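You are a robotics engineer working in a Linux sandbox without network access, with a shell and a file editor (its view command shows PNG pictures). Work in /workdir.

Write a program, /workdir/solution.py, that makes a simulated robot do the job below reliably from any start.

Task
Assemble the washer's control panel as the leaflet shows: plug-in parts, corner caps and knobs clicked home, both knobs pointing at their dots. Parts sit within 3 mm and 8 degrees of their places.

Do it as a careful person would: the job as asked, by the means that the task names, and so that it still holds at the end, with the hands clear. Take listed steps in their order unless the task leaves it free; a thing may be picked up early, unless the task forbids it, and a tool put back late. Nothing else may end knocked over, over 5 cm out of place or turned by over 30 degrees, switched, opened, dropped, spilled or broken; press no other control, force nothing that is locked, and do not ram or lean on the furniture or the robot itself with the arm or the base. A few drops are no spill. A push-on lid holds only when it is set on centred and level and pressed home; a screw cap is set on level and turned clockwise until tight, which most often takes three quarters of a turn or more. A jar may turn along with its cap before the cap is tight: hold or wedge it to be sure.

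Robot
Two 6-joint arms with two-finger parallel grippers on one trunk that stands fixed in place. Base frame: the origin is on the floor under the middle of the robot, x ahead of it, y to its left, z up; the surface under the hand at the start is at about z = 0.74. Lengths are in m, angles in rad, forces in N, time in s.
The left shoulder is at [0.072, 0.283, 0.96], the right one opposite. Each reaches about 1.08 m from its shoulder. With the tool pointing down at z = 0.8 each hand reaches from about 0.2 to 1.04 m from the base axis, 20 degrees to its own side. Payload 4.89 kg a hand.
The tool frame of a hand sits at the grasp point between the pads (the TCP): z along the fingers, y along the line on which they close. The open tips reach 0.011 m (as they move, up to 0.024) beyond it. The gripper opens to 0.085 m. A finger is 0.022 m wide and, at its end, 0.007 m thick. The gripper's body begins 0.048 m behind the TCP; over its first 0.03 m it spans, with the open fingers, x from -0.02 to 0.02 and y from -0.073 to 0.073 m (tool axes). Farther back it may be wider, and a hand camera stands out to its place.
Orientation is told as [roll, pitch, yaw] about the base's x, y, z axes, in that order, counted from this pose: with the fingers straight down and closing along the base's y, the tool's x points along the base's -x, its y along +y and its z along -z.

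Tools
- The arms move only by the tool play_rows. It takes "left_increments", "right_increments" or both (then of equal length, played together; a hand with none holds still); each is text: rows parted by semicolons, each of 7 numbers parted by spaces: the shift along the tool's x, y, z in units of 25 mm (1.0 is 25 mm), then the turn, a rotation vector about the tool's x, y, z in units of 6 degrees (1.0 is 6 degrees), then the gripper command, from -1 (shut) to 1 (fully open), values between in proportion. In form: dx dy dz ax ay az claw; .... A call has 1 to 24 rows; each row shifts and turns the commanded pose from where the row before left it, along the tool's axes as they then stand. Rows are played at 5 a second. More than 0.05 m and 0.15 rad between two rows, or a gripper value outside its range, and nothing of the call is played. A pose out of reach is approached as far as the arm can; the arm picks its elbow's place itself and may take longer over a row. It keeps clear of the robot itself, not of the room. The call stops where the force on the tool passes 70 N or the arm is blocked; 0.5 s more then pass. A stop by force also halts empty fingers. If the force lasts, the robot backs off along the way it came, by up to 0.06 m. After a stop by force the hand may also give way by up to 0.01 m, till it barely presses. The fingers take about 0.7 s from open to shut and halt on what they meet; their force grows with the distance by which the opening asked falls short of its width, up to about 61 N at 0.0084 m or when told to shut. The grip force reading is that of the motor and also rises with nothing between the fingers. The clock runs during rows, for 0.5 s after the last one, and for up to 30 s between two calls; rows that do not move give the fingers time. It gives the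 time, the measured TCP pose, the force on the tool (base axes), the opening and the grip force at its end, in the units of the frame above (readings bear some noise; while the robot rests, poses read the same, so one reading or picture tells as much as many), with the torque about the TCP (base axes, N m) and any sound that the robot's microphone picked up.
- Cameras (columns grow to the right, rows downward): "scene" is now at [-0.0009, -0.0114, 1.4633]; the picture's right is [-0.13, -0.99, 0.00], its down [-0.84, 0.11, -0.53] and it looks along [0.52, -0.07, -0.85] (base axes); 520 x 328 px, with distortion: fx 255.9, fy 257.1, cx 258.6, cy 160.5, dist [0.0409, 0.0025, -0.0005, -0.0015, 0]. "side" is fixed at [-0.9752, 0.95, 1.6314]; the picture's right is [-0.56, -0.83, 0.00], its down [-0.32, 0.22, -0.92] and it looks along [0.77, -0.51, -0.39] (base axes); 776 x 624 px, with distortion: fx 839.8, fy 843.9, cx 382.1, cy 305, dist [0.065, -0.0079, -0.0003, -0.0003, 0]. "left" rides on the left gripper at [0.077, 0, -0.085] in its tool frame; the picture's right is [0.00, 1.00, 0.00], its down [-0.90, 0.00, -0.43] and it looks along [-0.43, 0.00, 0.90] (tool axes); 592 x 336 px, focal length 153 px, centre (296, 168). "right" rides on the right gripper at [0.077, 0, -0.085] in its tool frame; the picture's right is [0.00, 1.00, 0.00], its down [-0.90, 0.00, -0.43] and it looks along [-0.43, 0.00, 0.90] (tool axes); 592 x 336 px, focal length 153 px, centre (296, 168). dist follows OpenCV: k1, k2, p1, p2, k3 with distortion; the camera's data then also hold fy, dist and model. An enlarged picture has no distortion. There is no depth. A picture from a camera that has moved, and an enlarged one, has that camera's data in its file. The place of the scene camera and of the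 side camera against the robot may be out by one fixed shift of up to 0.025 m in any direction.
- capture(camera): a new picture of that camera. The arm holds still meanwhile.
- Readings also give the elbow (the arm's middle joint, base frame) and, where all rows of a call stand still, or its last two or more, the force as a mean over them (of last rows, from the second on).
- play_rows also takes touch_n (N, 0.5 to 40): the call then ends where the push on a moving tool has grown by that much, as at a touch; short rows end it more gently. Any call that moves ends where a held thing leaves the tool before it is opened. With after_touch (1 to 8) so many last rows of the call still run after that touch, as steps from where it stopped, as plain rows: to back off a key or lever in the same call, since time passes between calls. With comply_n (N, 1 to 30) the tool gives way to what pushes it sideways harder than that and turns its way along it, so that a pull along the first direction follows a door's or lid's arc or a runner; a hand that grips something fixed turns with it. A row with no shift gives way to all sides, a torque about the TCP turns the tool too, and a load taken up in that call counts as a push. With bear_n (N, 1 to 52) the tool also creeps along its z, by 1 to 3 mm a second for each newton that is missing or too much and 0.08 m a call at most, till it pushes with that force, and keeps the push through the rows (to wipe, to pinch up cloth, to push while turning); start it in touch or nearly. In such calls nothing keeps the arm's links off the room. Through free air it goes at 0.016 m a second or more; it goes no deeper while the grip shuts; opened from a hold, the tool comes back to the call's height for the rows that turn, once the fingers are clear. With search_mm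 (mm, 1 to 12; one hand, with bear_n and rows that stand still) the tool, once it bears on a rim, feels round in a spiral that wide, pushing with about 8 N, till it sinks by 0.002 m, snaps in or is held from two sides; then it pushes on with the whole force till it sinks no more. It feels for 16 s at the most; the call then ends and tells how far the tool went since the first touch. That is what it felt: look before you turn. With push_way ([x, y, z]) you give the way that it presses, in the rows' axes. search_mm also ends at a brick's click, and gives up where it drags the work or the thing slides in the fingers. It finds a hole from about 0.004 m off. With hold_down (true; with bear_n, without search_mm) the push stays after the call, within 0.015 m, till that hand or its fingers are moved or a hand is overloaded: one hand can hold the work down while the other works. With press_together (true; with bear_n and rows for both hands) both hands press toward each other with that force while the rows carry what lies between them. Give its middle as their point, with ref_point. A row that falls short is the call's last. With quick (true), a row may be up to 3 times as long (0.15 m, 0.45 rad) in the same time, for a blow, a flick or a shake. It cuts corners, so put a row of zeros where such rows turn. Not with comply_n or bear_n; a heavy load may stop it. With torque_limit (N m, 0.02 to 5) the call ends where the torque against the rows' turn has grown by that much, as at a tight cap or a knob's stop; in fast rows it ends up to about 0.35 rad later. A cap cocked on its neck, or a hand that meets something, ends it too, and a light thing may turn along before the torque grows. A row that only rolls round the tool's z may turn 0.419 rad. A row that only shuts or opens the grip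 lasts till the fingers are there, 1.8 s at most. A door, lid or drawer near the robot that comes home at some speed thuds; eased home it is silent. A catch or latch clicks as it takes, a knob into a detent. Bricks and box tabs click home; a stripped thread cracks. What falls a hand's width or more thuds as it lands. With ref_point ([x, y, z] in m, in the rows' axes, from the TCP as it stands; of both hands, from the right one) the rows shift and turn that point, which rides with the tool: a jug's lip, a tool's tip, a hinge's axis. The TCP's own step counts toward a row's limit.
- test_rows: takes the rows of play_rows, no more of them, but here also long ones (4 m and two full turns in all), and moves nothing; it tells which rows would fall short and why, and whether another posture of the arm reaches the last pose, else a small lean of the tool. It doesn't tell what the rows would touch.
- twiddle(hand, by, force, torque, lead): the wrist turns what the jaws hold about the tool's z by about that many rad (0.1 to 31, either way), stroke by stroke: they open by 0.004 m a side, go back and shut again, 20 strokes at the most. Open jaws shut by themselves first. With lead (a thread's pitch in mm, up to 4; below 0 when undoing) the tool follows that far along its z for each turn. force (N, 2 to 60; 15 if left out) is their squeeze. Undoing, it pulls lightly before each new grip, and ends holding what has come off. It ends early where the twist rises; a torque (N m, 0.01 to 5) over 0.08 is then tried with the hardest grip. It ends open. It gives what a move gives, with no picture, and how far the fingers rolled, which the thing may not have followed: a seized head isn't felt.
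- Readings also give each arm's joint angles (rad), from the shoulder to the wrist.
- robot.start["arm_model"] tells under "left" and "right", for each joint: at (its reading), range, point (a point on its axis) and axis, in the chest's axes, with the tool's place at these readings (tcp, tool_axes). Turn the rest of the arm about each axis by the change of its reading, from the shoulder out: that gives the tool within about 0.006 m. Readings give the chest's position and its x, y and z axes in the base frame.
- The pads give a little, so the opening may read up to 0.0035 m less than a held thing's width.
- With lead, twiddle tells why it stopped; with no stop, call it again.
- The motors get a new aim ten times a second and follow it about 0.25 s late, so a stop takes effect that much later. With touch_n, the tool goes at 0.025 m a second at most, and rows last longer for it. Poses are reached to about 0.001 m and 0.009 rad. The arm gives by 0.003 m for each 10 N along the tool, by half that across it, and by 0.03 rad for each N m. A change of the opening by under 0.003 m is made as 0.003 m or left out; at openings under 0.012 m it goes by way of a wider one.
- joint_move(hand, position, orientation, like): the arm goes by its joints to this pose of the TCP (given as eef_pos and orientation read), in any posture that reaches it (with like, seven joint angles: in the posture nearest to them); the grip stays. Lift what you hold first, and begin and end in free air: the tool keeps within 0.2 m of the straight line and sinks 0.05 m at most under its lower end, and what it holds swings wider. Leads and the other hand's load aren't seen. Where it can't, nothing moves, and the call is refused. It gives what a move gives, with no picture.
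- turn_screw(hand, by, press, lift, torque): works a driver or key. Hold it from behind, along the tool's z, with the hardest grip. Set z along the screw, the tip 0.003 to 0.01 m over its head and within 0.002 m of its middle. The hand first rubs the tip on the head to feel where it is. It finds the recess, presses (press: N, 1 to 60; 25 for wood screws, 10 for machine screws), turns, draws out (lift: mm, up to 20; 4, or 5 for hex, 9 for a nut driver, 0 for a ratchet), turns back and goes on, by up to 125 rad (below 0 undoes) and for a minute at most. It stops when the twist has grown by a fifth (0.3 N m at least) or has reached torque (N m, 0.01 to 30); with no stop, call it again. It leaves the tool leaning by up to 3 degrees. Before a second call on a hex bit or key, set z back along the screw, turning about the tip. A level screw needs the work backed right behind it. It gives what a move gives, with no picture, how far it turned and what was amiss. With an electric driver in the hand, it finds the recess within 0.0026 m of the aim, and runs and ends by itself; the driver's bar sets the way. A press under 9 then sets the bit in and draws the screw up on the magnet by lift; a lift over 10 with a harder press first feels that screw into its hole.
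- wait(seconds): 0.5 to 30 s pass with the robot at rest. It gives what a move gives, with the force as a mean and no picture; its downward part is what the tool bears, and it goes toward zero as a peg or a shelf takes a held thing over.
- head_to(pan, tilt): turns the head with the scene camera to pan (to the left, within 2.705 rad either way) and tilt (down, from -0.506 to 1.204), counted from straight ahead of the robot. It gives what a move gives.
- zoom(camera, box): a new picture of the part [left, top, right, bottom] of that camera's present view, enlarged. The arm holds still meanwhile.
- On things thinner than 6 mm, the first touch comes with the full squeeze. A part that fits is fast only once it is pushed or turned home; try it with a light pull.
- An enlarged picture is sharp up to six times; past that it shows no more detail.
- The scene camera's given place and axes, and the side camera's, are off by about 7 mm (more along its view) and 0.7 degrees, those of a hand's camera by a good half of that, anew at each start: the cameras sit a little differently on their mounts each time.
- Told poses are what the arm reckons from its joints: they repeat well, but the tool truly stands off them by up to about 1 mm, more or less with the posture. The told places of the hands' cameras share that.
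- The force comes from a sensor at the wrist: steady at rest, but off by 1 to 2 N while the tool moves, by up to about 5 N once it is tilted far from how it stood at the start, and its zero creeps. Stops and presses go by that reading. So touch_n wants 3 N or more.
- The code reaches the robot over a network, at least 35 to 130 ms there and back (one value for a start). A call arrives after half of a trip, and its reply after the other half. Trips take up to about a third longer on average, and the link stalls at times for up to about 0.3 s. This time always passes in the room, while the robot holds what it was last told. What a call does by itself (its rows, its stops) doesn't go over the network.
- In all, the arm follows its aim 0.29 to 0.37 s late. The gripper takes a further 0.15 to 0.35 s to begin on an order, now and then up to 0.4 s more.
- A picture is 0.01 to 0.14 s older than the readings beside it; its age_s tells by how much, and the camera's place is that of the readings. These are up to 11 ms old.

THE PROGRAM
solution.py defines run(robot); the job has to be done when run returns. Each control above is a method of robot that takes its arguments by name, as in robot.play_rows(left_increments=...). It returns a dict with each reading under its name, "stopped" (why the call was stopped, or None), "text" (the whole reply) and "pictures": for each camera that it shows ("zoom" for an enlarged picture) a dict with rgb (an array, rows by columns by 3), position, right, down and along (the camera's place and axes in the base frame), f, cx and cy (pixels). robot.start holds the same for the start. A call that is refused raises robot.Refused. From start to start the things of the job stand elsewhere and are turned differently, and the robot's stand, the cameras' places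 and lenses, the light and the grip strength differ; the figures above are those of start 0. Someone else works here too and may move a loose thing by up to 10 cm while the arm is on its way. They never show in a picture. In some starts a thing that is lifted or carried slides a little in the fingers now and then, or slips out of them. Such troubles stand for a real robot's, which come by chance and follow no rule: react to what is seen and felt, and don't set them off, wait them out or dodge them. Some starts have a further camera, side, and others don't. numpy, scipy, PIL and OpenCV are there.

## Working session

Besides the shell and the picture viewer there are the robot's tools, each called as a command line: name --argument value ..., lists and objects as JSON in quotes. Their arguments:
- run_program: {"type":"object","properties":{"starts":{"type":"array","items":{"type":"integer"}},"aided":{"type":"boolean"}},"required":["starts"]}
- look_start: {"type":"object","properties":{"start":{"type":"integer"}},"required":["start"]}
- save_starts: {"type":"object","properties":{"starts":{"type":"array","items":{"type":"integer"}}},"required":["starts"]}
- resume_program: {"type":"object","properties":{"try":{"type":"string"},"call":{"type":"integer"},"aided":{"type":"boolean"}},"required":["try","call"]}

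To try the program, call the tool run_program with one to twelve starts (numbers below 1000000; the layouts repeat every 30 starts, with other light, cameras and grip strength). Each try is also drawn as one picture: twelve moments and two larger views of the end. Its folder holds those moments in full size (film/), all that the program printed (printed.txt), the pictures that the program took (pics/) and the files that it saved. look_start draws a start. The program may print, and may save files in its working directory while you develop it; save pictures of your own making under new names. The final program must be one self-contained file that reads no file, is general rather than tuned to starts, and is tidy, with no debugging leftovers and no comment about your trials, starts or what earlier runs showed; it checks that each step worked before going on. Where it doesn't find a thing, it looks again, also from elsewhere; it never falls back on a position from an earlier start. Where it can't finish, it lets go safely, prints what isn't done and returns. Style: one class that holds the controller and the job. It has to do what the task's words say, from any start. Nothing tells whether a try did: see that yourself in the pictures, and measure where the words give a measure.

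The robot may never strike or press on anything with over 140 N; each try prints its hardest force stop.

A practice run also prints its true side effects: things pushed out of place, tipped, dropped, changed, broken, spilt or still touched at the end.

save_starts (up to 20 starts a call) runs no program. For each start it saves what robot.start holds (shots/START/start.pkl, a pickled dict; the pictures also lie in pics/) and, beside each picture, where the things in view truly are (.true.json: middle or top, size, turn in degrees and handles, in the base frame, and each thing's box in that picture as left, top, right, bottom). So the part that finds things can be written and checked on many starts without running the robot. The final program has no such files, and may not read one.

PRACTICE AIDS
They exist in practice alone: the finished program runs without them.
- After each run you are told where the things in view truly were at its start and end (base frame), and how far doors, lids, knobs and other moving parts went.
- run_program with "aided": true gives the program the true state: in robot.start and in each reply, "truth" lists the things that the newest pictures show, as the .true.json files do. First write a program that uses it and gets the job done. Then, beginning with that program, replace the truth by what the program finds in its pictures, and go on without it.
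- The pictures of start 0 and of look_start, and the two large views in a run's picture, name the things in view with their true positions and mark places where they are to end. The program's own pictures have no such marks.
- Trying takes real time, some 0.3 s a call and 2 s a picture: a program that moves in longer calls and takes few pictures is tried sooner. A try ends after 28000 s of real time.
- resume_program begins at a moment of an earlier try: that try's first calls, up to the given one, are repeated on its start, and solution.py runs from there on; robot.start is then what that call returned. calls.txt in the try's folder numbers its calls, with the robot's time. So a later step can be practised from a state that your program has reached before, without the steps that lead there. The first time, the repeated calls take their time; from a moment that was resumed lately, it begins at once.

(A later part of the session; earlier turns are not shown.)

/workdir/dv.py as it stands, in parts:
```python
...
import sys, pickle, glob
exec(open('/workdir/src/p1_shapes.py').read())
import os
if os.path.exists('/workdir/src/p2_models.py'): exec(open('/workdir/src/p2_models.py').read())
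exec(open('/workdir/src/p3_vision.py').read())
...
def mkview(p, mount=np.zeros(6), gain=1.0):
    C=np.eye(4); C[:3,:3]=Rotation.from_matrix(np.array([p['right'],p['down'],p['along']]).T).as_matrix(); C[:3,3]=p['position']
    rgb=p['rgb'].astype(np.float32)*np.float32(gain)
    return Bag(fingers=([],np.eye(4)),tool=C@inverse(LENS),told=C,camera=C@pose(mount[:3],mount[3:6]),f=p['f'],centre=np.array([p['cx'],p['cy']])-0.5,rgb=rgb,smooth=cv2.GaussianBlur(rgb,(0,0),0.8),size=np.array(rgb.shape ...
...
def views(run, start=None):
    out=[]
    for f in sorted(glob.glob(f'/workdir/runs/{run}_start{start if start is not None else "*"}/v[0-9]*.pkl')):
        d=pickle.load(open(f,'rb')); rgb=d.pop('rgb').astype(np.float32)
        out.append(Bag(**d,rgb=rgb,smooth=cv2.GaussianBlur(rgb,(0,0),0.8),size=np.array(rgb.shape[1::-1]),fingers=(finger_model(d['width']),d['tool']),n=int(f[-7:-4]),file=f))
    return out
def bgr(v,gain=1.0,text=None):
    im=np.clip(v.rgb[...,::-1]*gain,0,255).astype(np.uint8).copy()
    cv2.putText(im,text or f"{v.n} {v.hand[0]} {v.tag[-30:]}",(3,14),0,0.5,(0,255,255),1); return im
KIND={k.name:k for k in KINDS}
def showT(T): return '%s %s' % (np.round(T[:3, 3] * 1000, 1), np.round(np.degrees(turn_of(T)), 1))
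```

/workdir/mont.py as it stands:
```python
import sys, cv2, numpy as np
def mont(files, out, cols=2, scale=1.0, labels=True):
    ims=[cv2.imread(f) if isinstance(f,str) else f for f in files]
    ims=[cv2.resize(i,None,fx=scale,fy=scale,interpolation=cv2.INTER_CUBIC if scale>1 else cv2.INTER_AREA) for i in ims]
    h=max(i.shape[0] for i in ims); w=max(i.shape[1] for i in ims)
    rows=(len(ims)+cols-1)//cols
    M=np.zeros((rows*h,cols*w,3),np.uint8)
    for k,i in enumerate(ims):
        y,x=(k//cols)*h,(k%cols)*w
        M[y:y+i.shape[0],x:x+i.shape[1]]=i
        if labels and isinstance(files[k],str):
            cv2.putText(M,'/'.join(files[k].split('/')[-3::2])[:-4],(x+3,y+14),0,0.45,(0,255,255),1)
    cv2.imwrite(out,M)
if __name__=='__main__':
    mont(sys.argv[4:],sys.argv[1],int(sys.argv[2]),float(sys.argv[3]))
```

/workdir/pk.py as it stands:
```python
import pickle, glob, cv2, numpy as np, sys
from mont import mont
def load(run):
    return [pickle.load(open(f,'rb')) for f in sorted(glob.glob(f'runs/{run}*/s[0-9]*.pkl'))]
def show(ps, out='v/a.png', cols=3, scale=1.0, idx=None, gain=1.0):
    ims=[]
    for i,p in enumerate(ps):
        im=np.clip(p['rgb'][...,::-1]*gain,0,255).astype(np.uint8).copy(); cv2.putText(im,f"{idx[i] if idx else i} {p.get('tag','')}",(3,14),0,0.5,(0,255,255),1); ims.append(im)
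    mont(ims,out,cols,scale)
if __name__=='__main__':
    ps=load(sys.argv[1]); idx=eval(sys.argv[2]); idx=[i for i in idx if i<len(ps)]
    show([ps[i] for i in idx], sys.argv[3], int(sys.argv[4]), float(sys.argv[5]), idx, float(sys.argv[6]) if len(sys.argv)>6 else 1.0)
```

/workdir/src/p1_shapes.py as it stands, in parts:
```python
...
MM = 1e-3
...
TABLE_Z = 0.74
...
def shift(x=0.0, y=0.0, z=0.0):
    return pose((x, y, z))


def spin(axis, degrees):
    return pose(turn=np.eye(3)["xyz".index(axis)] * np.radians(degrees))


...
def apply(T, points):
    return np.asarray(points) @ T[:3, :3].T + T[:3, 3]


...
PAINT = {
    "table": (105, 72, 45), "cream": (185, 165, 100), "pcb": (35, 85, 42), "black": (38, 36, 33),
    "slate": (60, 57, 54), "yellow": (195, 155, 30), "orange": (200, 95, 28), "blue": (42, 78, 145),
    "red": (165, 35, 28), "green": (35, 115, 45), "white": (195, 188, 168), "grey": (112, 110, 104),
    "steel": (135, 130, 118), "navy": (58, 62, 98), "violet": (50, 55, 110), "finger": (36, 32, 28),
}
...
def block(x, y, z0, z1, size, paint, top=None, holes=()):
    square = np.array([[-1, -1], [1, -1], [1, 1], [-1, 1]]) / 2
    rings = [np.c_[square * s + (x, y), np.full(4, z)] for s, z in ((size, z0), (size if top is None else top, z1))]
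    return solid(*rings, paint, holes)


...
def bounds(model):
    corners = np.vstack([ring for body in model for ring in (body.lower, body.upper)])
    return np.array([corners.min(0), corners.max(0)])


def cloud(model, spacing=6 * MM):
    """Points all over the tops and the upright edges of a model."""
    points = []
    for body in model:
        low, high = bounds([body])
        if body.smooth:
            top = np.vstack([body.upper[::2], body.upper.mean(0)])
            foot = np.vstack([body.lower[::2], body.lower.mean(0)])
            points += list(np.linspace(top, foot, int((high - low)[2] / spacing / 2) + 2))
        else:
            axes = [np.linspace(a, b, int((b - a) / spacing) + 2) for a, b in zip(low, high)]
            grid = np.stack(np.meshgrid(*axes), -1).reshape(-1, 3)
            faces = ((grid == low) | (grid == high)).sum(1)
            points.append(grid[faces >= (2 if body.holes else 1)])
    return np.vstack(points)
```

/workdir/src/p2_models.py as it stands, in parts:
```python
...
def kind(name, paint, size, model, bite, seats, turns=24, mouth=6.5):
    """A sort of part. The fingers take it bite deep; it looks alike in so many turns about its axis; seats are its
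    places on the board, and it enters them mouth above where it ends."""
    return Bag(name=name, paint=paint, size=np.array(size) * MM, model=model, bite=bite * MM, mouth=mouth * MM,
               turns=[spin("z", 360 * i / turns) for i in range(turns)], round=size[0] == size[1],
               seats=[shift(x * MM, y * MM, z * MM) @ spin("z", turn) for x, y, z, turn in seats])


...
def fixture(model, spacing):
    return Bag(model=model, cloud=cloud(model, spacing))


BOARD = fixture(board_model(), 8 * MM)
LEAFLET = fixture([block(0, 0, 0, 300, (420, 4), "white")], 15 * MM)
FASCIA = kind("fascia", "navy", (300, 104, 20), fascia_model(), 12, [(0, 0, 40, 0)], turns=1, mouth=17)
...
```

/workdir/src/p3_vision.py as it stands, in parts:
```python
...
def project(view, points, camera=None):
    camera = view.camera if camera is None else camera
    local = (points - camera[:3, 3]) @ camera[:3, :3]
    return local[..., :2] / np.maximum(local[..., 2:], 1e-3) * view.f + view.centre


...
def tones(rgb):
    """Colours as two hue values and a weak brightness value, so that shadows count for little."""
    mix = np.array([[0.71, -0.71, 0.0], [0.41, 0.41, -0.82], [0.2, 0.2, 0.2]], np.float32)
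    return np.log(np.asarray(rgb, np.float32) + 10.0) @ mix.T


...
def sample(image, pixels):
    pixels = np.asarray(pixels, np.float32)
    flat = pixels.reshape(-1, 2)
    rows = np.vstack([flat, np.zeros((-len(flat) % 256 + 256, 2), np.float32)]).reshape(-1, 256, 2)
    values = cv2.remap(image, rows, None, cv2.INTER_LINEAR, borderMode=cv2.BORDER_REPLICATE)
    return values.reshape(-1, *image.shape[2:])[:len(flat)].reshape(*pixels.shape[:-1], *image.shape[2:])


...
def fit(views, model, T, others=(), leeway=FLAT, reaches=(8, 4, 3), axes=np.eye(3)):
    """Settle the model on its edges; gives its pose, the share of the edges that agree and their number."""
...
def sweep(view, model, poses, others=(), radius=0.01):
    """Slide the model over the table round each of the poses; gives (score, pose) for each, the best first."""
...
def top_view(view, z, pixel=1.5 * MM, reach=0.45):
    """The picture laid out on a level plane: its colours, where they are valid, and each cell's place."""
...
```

View /workdir/v/a.png

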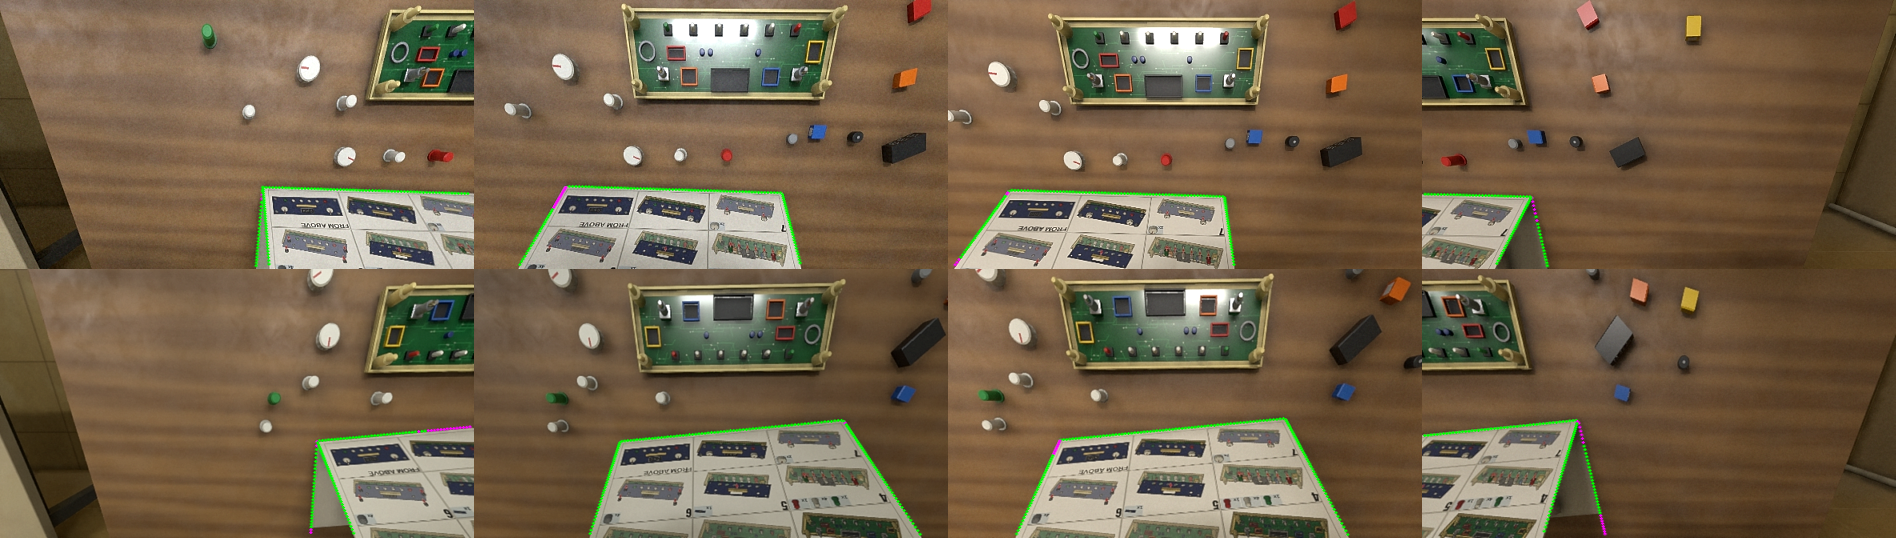

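```bash
cd /workdir && python3 - <<'E'
s=open('src/p1_shapes.py').read()
i=s.index('def cloud(')
s=s[:i]+'''def cloud(model, spacing=8 * MM):
    """Points all over the tops and the sides of a model."""
    points = []
    for body in model:
        counts = (np.ptp(bounds([body]), axis=0) / spacing).astype(int) + 2
        for level, ring in enumerate(np.linspace(body.upper, body.lower, counts[2])):
            if body.smooth:
                points += [ring[::2], ring.mean(0)] if level == 0 else [ring[::4]]
            else:
                grid = np.linspace(*np.linspace(ring[[0, 3]], ring[[1, 2]], counts[0]).transpose(1, 0, 2), counts[1])
                points += list(grid) if level == 0 else [grid[0], grid[-1], grid[:, 0], grid[:, -1]]
    return np.vstack(points)
'''
open('src/p1_shapes.py','w').write(s)
s=open('src/p2_models.py').read()
s=s.replace('''LEAFLET = fixture([block(0, 0, 0, 300, (420, 4), "white")], 15 * MM)''','''LEAFLET = fixture([block(0, 140, 0, 255, (421, 280), "white", (421, 2))], 15 * MM)
BACKDROP = cloud([block(0, 0, 0, 600, (1, 1800), "white")], 40 * MM)''')
s=s.replace("model=model, bite=bite * MM, mouth=mouth * MM,\n               turns=[spin(\"z\", 360 * i / turns) for i in range(turns)], round=size[0] == size[1],","model=model, cloud=cloud(model), bite=bite * MM,\n               turns=[spin(\"z\", 360 * i / turns) for i in range(turns)], round=size[0] == size[1], mouth=mouth * MM,")
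open('src/p2_models.py','w').write(s)
E
cat >> src/p3_vision.py <<'E'


def find_leaflet(view, near):
    poses = [shift(*near) @ spin("z", heading) for heading in range(-114, -65, 6)]
    guess = sweep(view, LEAFLET.model, poses, radius=0.2)[0][1]
    guess = sweep(view, LEAFLET.model, [guess @ spin("z", a) for a in range(-6, 7, 2)], radius=0.03)[0][1]
    return fit([view], LEAFLET.model, guess, reaches=(8, 5, 3))


def blobs(view, scene):
    """What stands out from the table where the known things of the scene do not hide it; also gives the area that
    was in plain view, as a function of places."""
    pixel = 1.5 * MM
    colours, valid, places = top_view(view, TABLE_Z + 0.012, pixel)
    eye, origin, hidden = view.camera[:3, 3], places[0, 0], np.zeros(valid.shape, np.uint8)
    for model, T in scene:
        for body in model:
            way = apply(T, np.vstack([body.lower, body.upper])) - eye
            shadow = (eye + way * (origin - eye)[2] / np.minimum(way[:, 2:], -0.02) - origin) / pixel
            cv2.fillConvexPoly(hidden, cv2.convexHull(np.int32(shadow[:, 1::-1].round())), 1)
    valid &= cv2.dilate(hidden, np.ones((5, 5), np.uint8)) == 0
    if valid.sum() < 500:
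        return [], lambda place: False
    toned = tones(colours)
    table = np.median(toned[valid], axis=0)
    coarse = np.uint8(np.clip(np.where(valid[..., None], toned - table, 0)[::2, ::2] * 100 + 128, 0, 255))
    ground = cv2.resize(cv2.medianBlur(coarse, 33), valid.shape[::-1]) / 100 - 1.28 + table
    lift = np.linalg.norm((toned - ground) * (1, 1, 0.5), axis=2) * valid
    mask = cv2.morphologyEx(np.uint8(lift > 0.19), cv2.MORPH_CLOSE, np.ones((2, 2), np.uint8))
    count, labels, stats, _ = cv2.connectedComponentsWithStats(
        cv2.morphologyEx(mask, cv2.MORPH_OPEN, np.ones((4, 4), np.uint8)))
    found = []
    for label in range(1, count):
        if stats[label, 4] * pixel ** 2 > 80e-6 and stats[label, 2:4].max() * pixel < 0.12:
            within = labels == label
            core = within & (lift >= np.median(lift[within]))
            rim = within & (cv2.erode(np.uint8(within), np.ones((3, 3), np.uint8)) == 0)
            found.append(Bag(place=places[within].mean(0), area=within.sum() * pixel ** 2, rim=places[rim][::3],
                             tone=np.median((toned - ground)[core], axis=0), table=table, abs=np.median(toned[core],axis=0),
                             slant=np.linalg.norm((places[within].mean(0) - eye)[:2]) / (eye - origin)[2]))
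    plain = cv2.erode(np.uint8(valid), np.ones((21, 21), np.uint8), borderValue=0)

    def in_view(place):
        return bool(plain[tuple(np.clip(np.int32((place - origin)[:2] / pixel), 0, np.array(plain.shape) - 1))])

    return found, in_view
E
cat > t5.py <<'E'
from dv import *
import json,time
rows=[]; out=[]
for s in (0,21,23,24,16,11):
    V=views('008',s); L=[v for v in V if v.tag.endswith('/run')]
    tr={tuple(t['centre']):t for f in glob.glob(f'shots/{s}/pics/*.true.json') for t in json.load(open(f))['things']}.values()
    B=V[-1].board; f=[t for t in tr if t['name']=='panel fascia'][0]; F=shift(*f['centre'][:2],0.74)@spin('z',f['yaw'])
    t=time.time(); lf=find_leaflet(L[3],B[:3,3]+(0.2,0,0)); print(s,'leaflet',lf.share,lf.count,showT(shift(*-B[:3,3])@lf.pose),time.time()-t)
    for v in L:
        t=time.time(); bl,inv=blobs(v,[(BOARD.model,B),(FASCIA.model,F),(LEAFLET.model,lf.pose),v.fingers]); t=time.time()-t
        im=bgr(v,1.2,'%d %d %.2fs'%(s,v.n,t))
        for b in bl:
            for p in project(v,b.rim): cv2.circle(im,tuple(np.int32(p+.5)),1,(0,255,0) if inv(b.place) else (255,0,255),-1)
            d=[(np.linalg.norm(np.array(x['centre'][:2])-b.place[:2]),x['name']) for x in tr]
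            rows.append((min(d)[1] if min(d)[0]<0.014 else '?',s,v.n,b,inv(b.place)))
        out.append(im)
pickle.dump([(n,s,i,vars(b),k) for n,s,i,b,k in rows],open('blobs.pkl','wb'))
mont(out[8:32],'v/a.png',4,0.8)
E
python3 t5.py
```

```text
0 leaflet 1.0 103 [208.8 -63.8   0. ] [  0.    0.  -88.3] 0.1297321319580078
21 leaflet 0.95412844 109 [200.1 -99.    0. ] [ -0.   -0.  -91.6] 0.12402558326721191
23 leaflet 0.06045087 27 [181.9  18.3   0. ] [  -0.   -0. -124.] 0.020558834075927734
24 leaflet 0.8968254 126 [147.1   0.4   0. ] [  0.    0.  -85.2] 0.12280082702636719
16 leaflet 0.94262296 122 [157.3  26.3   0. ] [ -0.   -0.  -91.9] 0.12471580505371094
11 leaflet 0.9305556 72 [195.6 -51.7   0. ] [  0.   0. -80.] 0.07836484909057617
```

View /workdir/v/a.png

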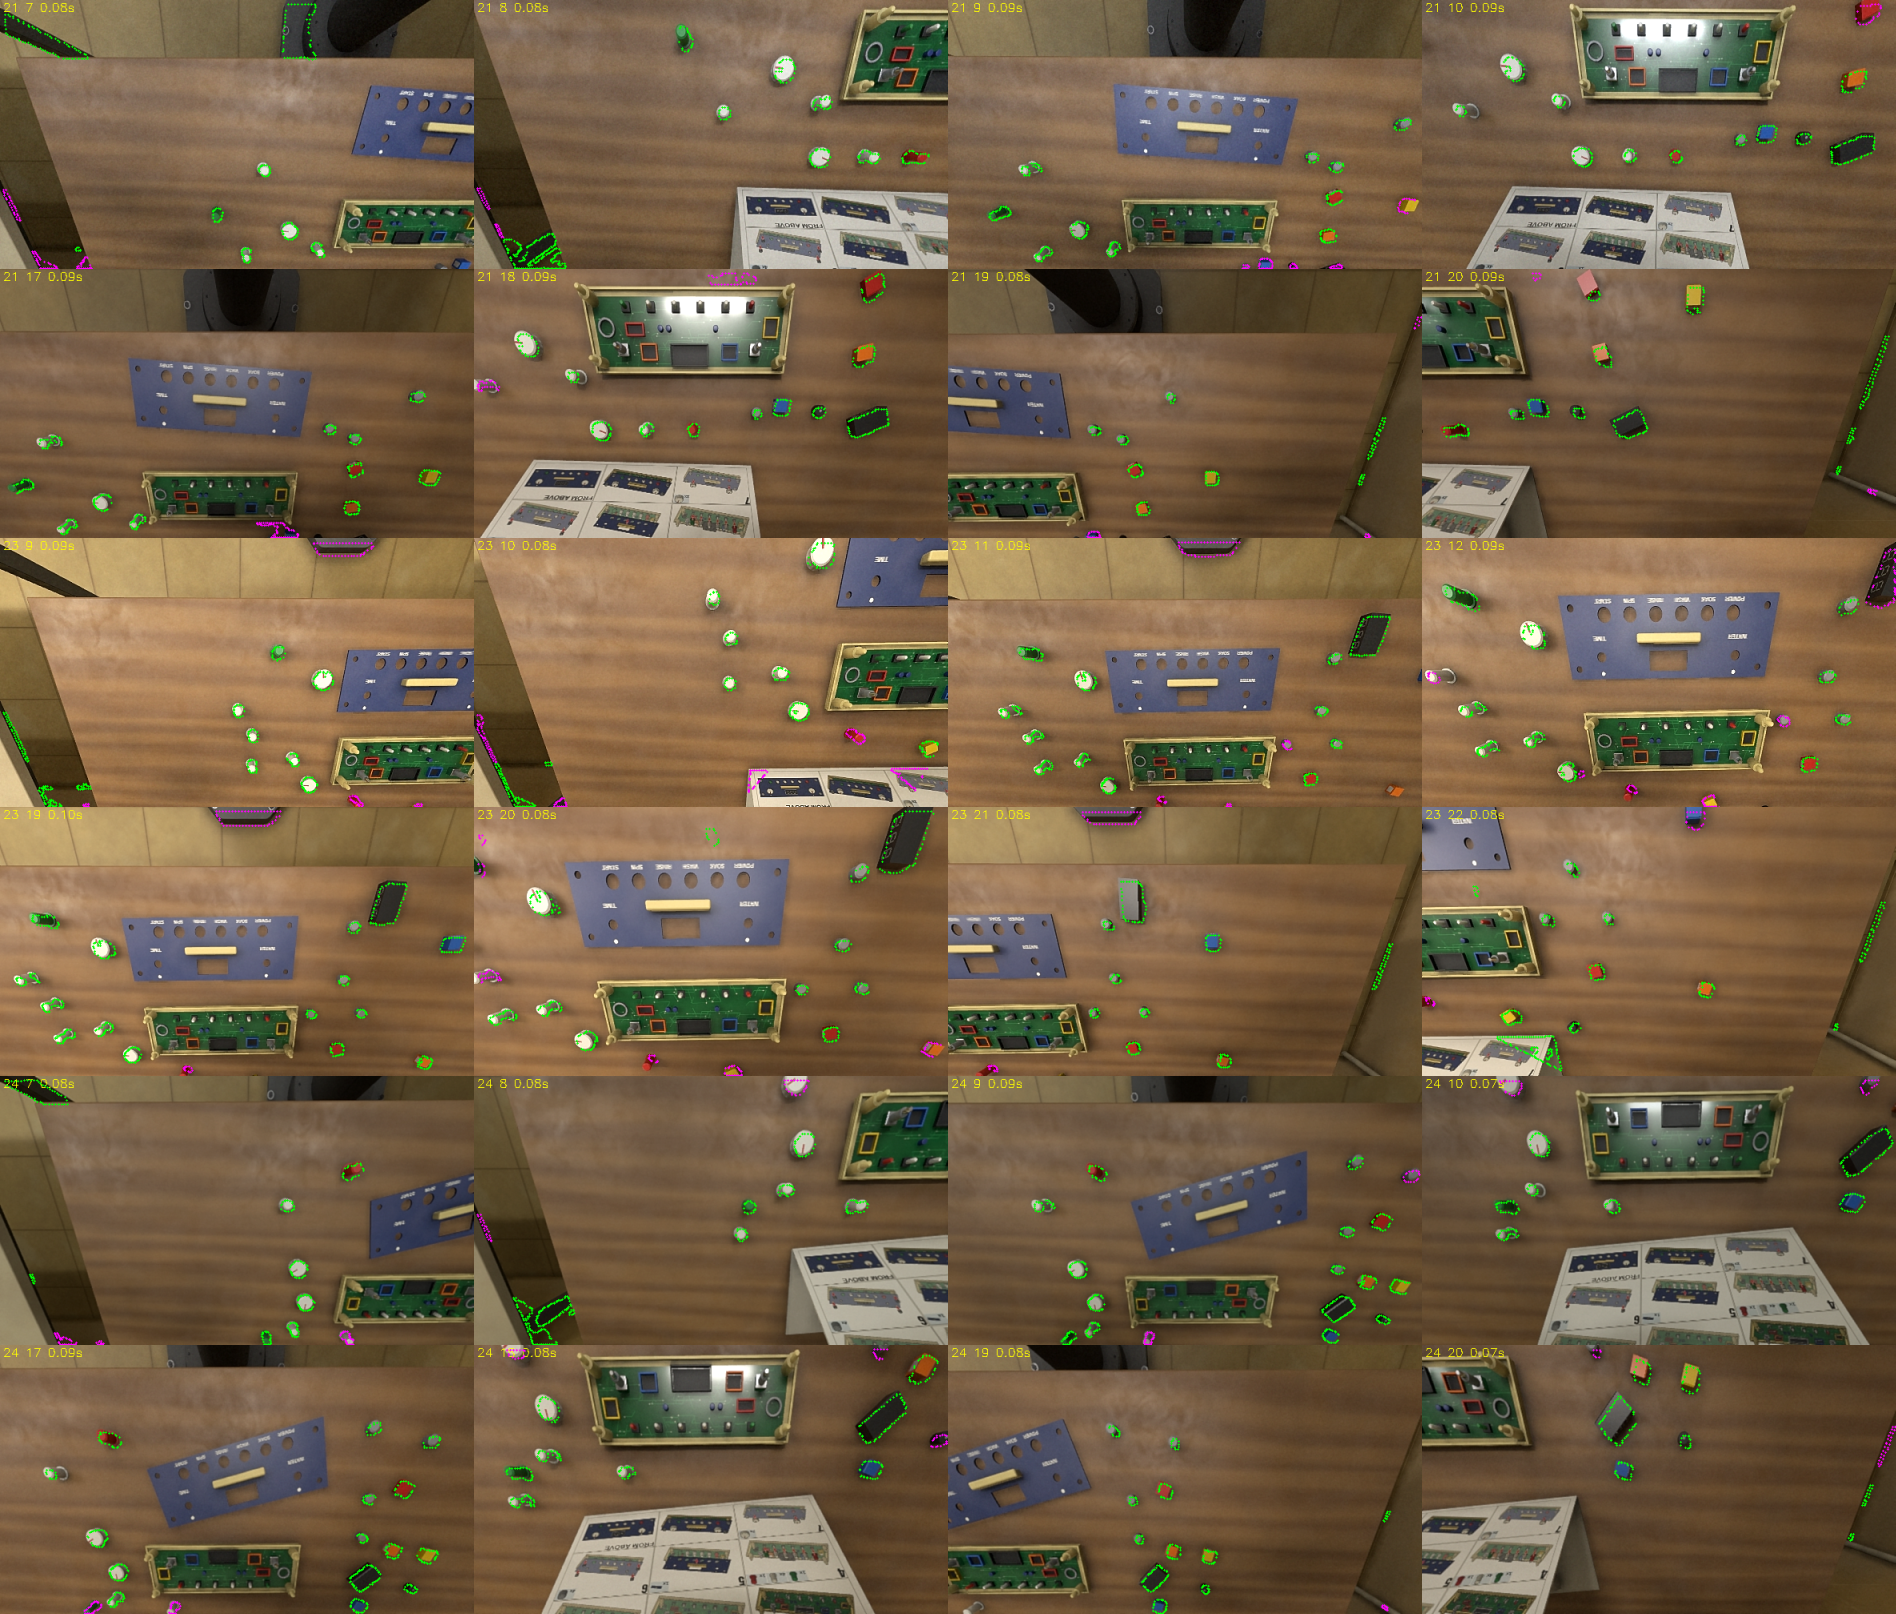

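```bash
cd /workdir && python3 - <<'E'
import pickle,numpy as np,collections
from dv import *
R=pickle.load(open('blobs.pkl','rb'))
D=collections.defaultdict(list)
for n,s,i,b,k in R:
    if k and b['slant']<0.7: D[n].append(np.r_[b['abs']-b['table']*(1,1,1)+tones(PAINT['table']),b['area']*1e6,b['slant']])
np.set_printoptions(precision=2,suppress=True,linewidth=150)
for n,v in D.items():
    v=np.array(v); print('%-18s'%n,len(v),'med',np.median(v,0),'min',v.min(0),'max',v.max(0))
for p in PAINT: print(p,tones(PAINT[p]))
print(np.array([b['table'] for n,s,i,b,k in R[::60]]))
E
```

```text
?                  88 med [  0.08   0.16   2.98 741.38   0.5 ] min [ 0.06  0.09  1.68 99.    0.09] max [   0.72    0.8     3.19 2702.25    0.7 ]
start button       14 med [ -0.38   0.35   2.42 569.25   0.46] min [ -0.43   0.28   2.14 382.5    0.14] max [ -0.26   0.48   2.63 672.75   0.67]
programme button   64 med [  0.09   0.17   3.09 396.     0.46] min [  0.08   0.15   2.77 101.25   0.08] max [  0.11   0.22   3.16 760.5    0.69]
power button       12 med [  0.82   0.71   2.39 520.88   0.36] min [  0.76   0.63   2.18 348.75   0.06] max [  0.86   0.8    2.58 675.     0.63]
valve relay        10 med [  0.19   1.24   2.78 681.75   0.36] min [  0.16   0.61   2.75 540.     0.07] max [  0.2    1.42   3.11 848.25   0.67]
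pump relay         17 med [  0.52   1.1    2.7  684.     0.52] min [  0.37   0.53   2.54 573.75   0.07] max [  0.53   1.23   2.97 834.75   0.65]
motor relay        14 med [ -0.26  -0.51   2.68 739.12   0.36] min [ -0.32  -0.55   2.55 668.25   0.06] max [ -0.1   -0.32   2.88 996.75   0.66]
corner cap         40 med [  0.07   0.11   2.87 301.5    0.5 ] min [  0.06   0.09   2.68 168.75   0.06] max [  0.08   0.14   3.02 364.5    0.7 ]
display module     12 med [   0.08    0.13    2.34 2073.38    0.44] min [   0.07    0.09    2.2  1827.      0.15] max [   0.09    0.17    2.83 2376.      0.68]
round buzzer       9 med [  0.08   0.13   2.36 303.75   0.47] min [  0.07   0.1    2.27 220.5    0.06] max [  0.1    0.18   2.52 384.75   0.64]
fuse carrier       13 med [  0.88   0.68   2.57 627.75   0.44] min [  0.6    0.43   2.41 567.     0.08] max [  0.96   0.79   2.83 758.25   0.68]
table [0.24 0.47 2.63]
cream [0.08 0.43 3.03]
pcb [-0.53  0.19  2.46]
black [0.03 0.07 2.29]
slate [0.03 0.06 2.52]
yellow [0.15 1.25 2.82]
orange [0.49 1.12 2.73]
blue [-0.37 -0.68  2.69]
red [0.96 0.7  2.52]
green [-0.73  0.25  2.53]
white [0.02 0.1  3.16]
grey [0.01 0.05 2.87]
steel [0.02 0.09 2.95]
navy [-0.04 -0.36  2.64]
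violet [-0.06 -0.54  2.61]
finger [0.06 0.12 2.24]
[[0.17 0.39 2.67]
 [0.21 0.44 2.6 ]
 [0.15 0.31 2.69]
 [0.19 0.38 2.61]
 [0.19 0.41 2.7 ]
 [0.2  0.42 2.7 ]
 [0.16 0.36 2.56]
 [0.19 0.4  2.52]
 [0.17 0.37 2.54]
 [0.2  0.42 2.81]
 [0.19 0.41 2.71]]
```

```bash
cd /workdir && python3 - <<'E'
from dv import *
ps=load('006'); print([(i,p['tag']) for i,p in enumerate(ps)][16:])
E
python3 pk.py 006 "range(30,54)" v/a.png 4 0.8 1.8
```

```text
[(16, 'fing'), (17, 'fing'), (18, 'bobl'), (19, 'bobl'), (20, 'bobl'), (21, 'bobl'), (22, 'bobl'), (23, 'part'), (24, 'part'), (25, 'part'), (26, 'part'), (27, 'part'), (28, 'part'), (29, 'part'), (30, 'part'), (31, 'part'), (32, 'part'), (33, 'part'), (34, 'part'), (35, 'part'), (36, 'part'), (37, 'part'), (38, 'part'), (39, 'part'), (40, 'part'), (41, 'part'), (42, 'part'), (43, 'part'), (44, 'part'), (45, 'part')]
```

View /workdir/v/a.png

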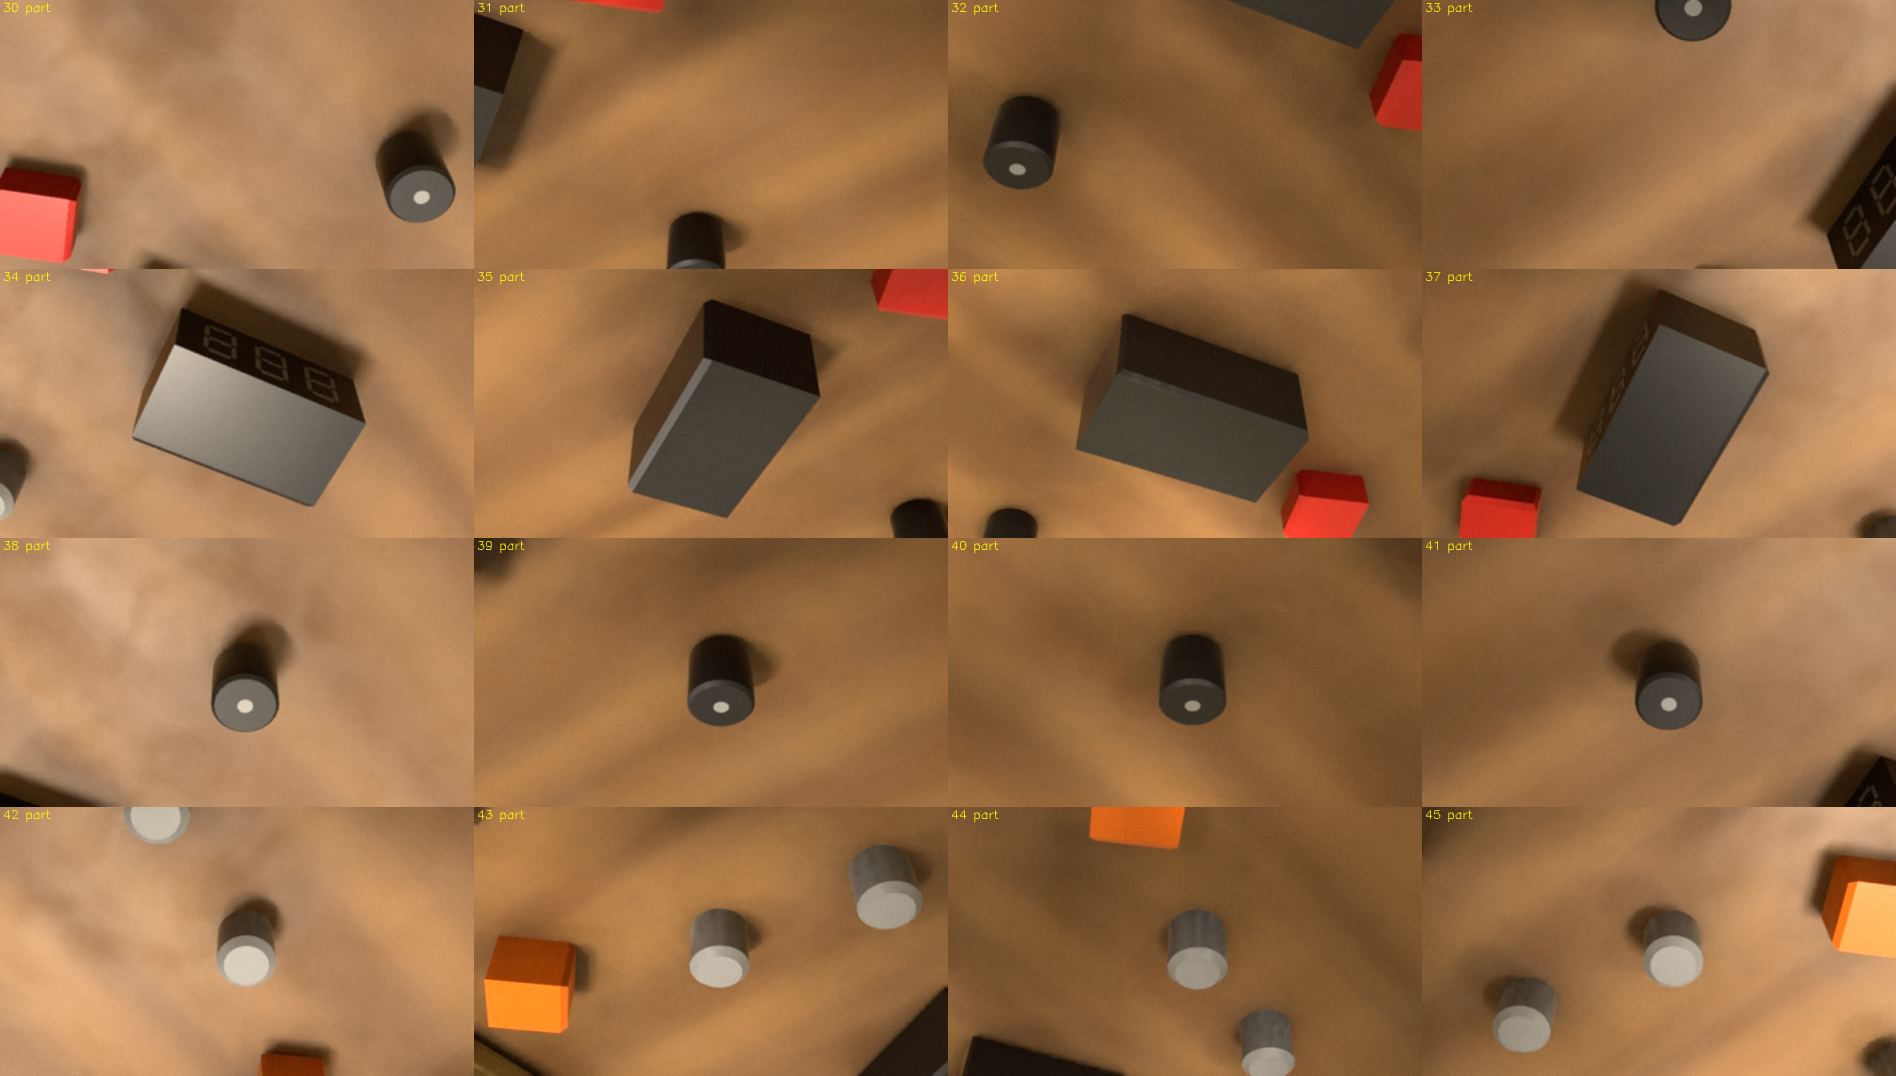

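```bash
cd /workdir && cat > t6.py <<'E'
from dv import *
ps=load('006'); he=np.load('he0L.npy')[:6]
k=KIND['display']
vs=[mkview(ps[i],he) for i in (34,35,36,37)]
poses=[shift(0.582,0.216,0.752)@spin('z',a)@spin('x',90)@shift(z=-0.0155) for a in range(0,360,5)]
r=sweep(vs[0],k.model,poses,radius=0.006)
for sc,T in r[:4]:
    f=fit(vs,k.model,T); print(sc,f.share,showT(f.pose))
best=max((fit(vs,k.model,T) for _,T in r[:4]),key=lambda f:f.share); T=best.pose
g=np.stack(np.meshgrid(np.arange(-27,27,0.1),np.arange(12,-12,-0.1),[31]),-1)[:,:,0]*MM
im=sample(vs[0].rgb,project(vs[0],apply(T,g))); im=np.clip(im*6,0,255).astype(np.uint8)[...,::-1].copy()
im=cv2.resize(im,None,fx=2,fy=2)
for x in range(-25,26,5): cv2.line(im,((x+27)*20,0),((x+27)*20,15 if x else 40),(0,255,0))
for y in range(-10,11,5): cv2.line(im,(0,(12-y)*20),(15 if y else 40,(12-y)*20),(0,255,0))
cv2.imwrite('v/a.png',im)
E
python3 t6.py
```

```text
0.6448059523599354 0.45016816 [566.4 210.2 752. ] [55.8 87.  87. ]
0.5610731252359642 0.38431922 [595.1 223.3 752. ] [ 79.1 -51.  -51. ]
0.2751867233589141 0.3812906 [595.1 223.3 752. ] [ 79.1 -51.  -51. ]
0.2722461455276254 0.44821033 [566.4 210.2 752. ] [55.8 87.  87. ]
```

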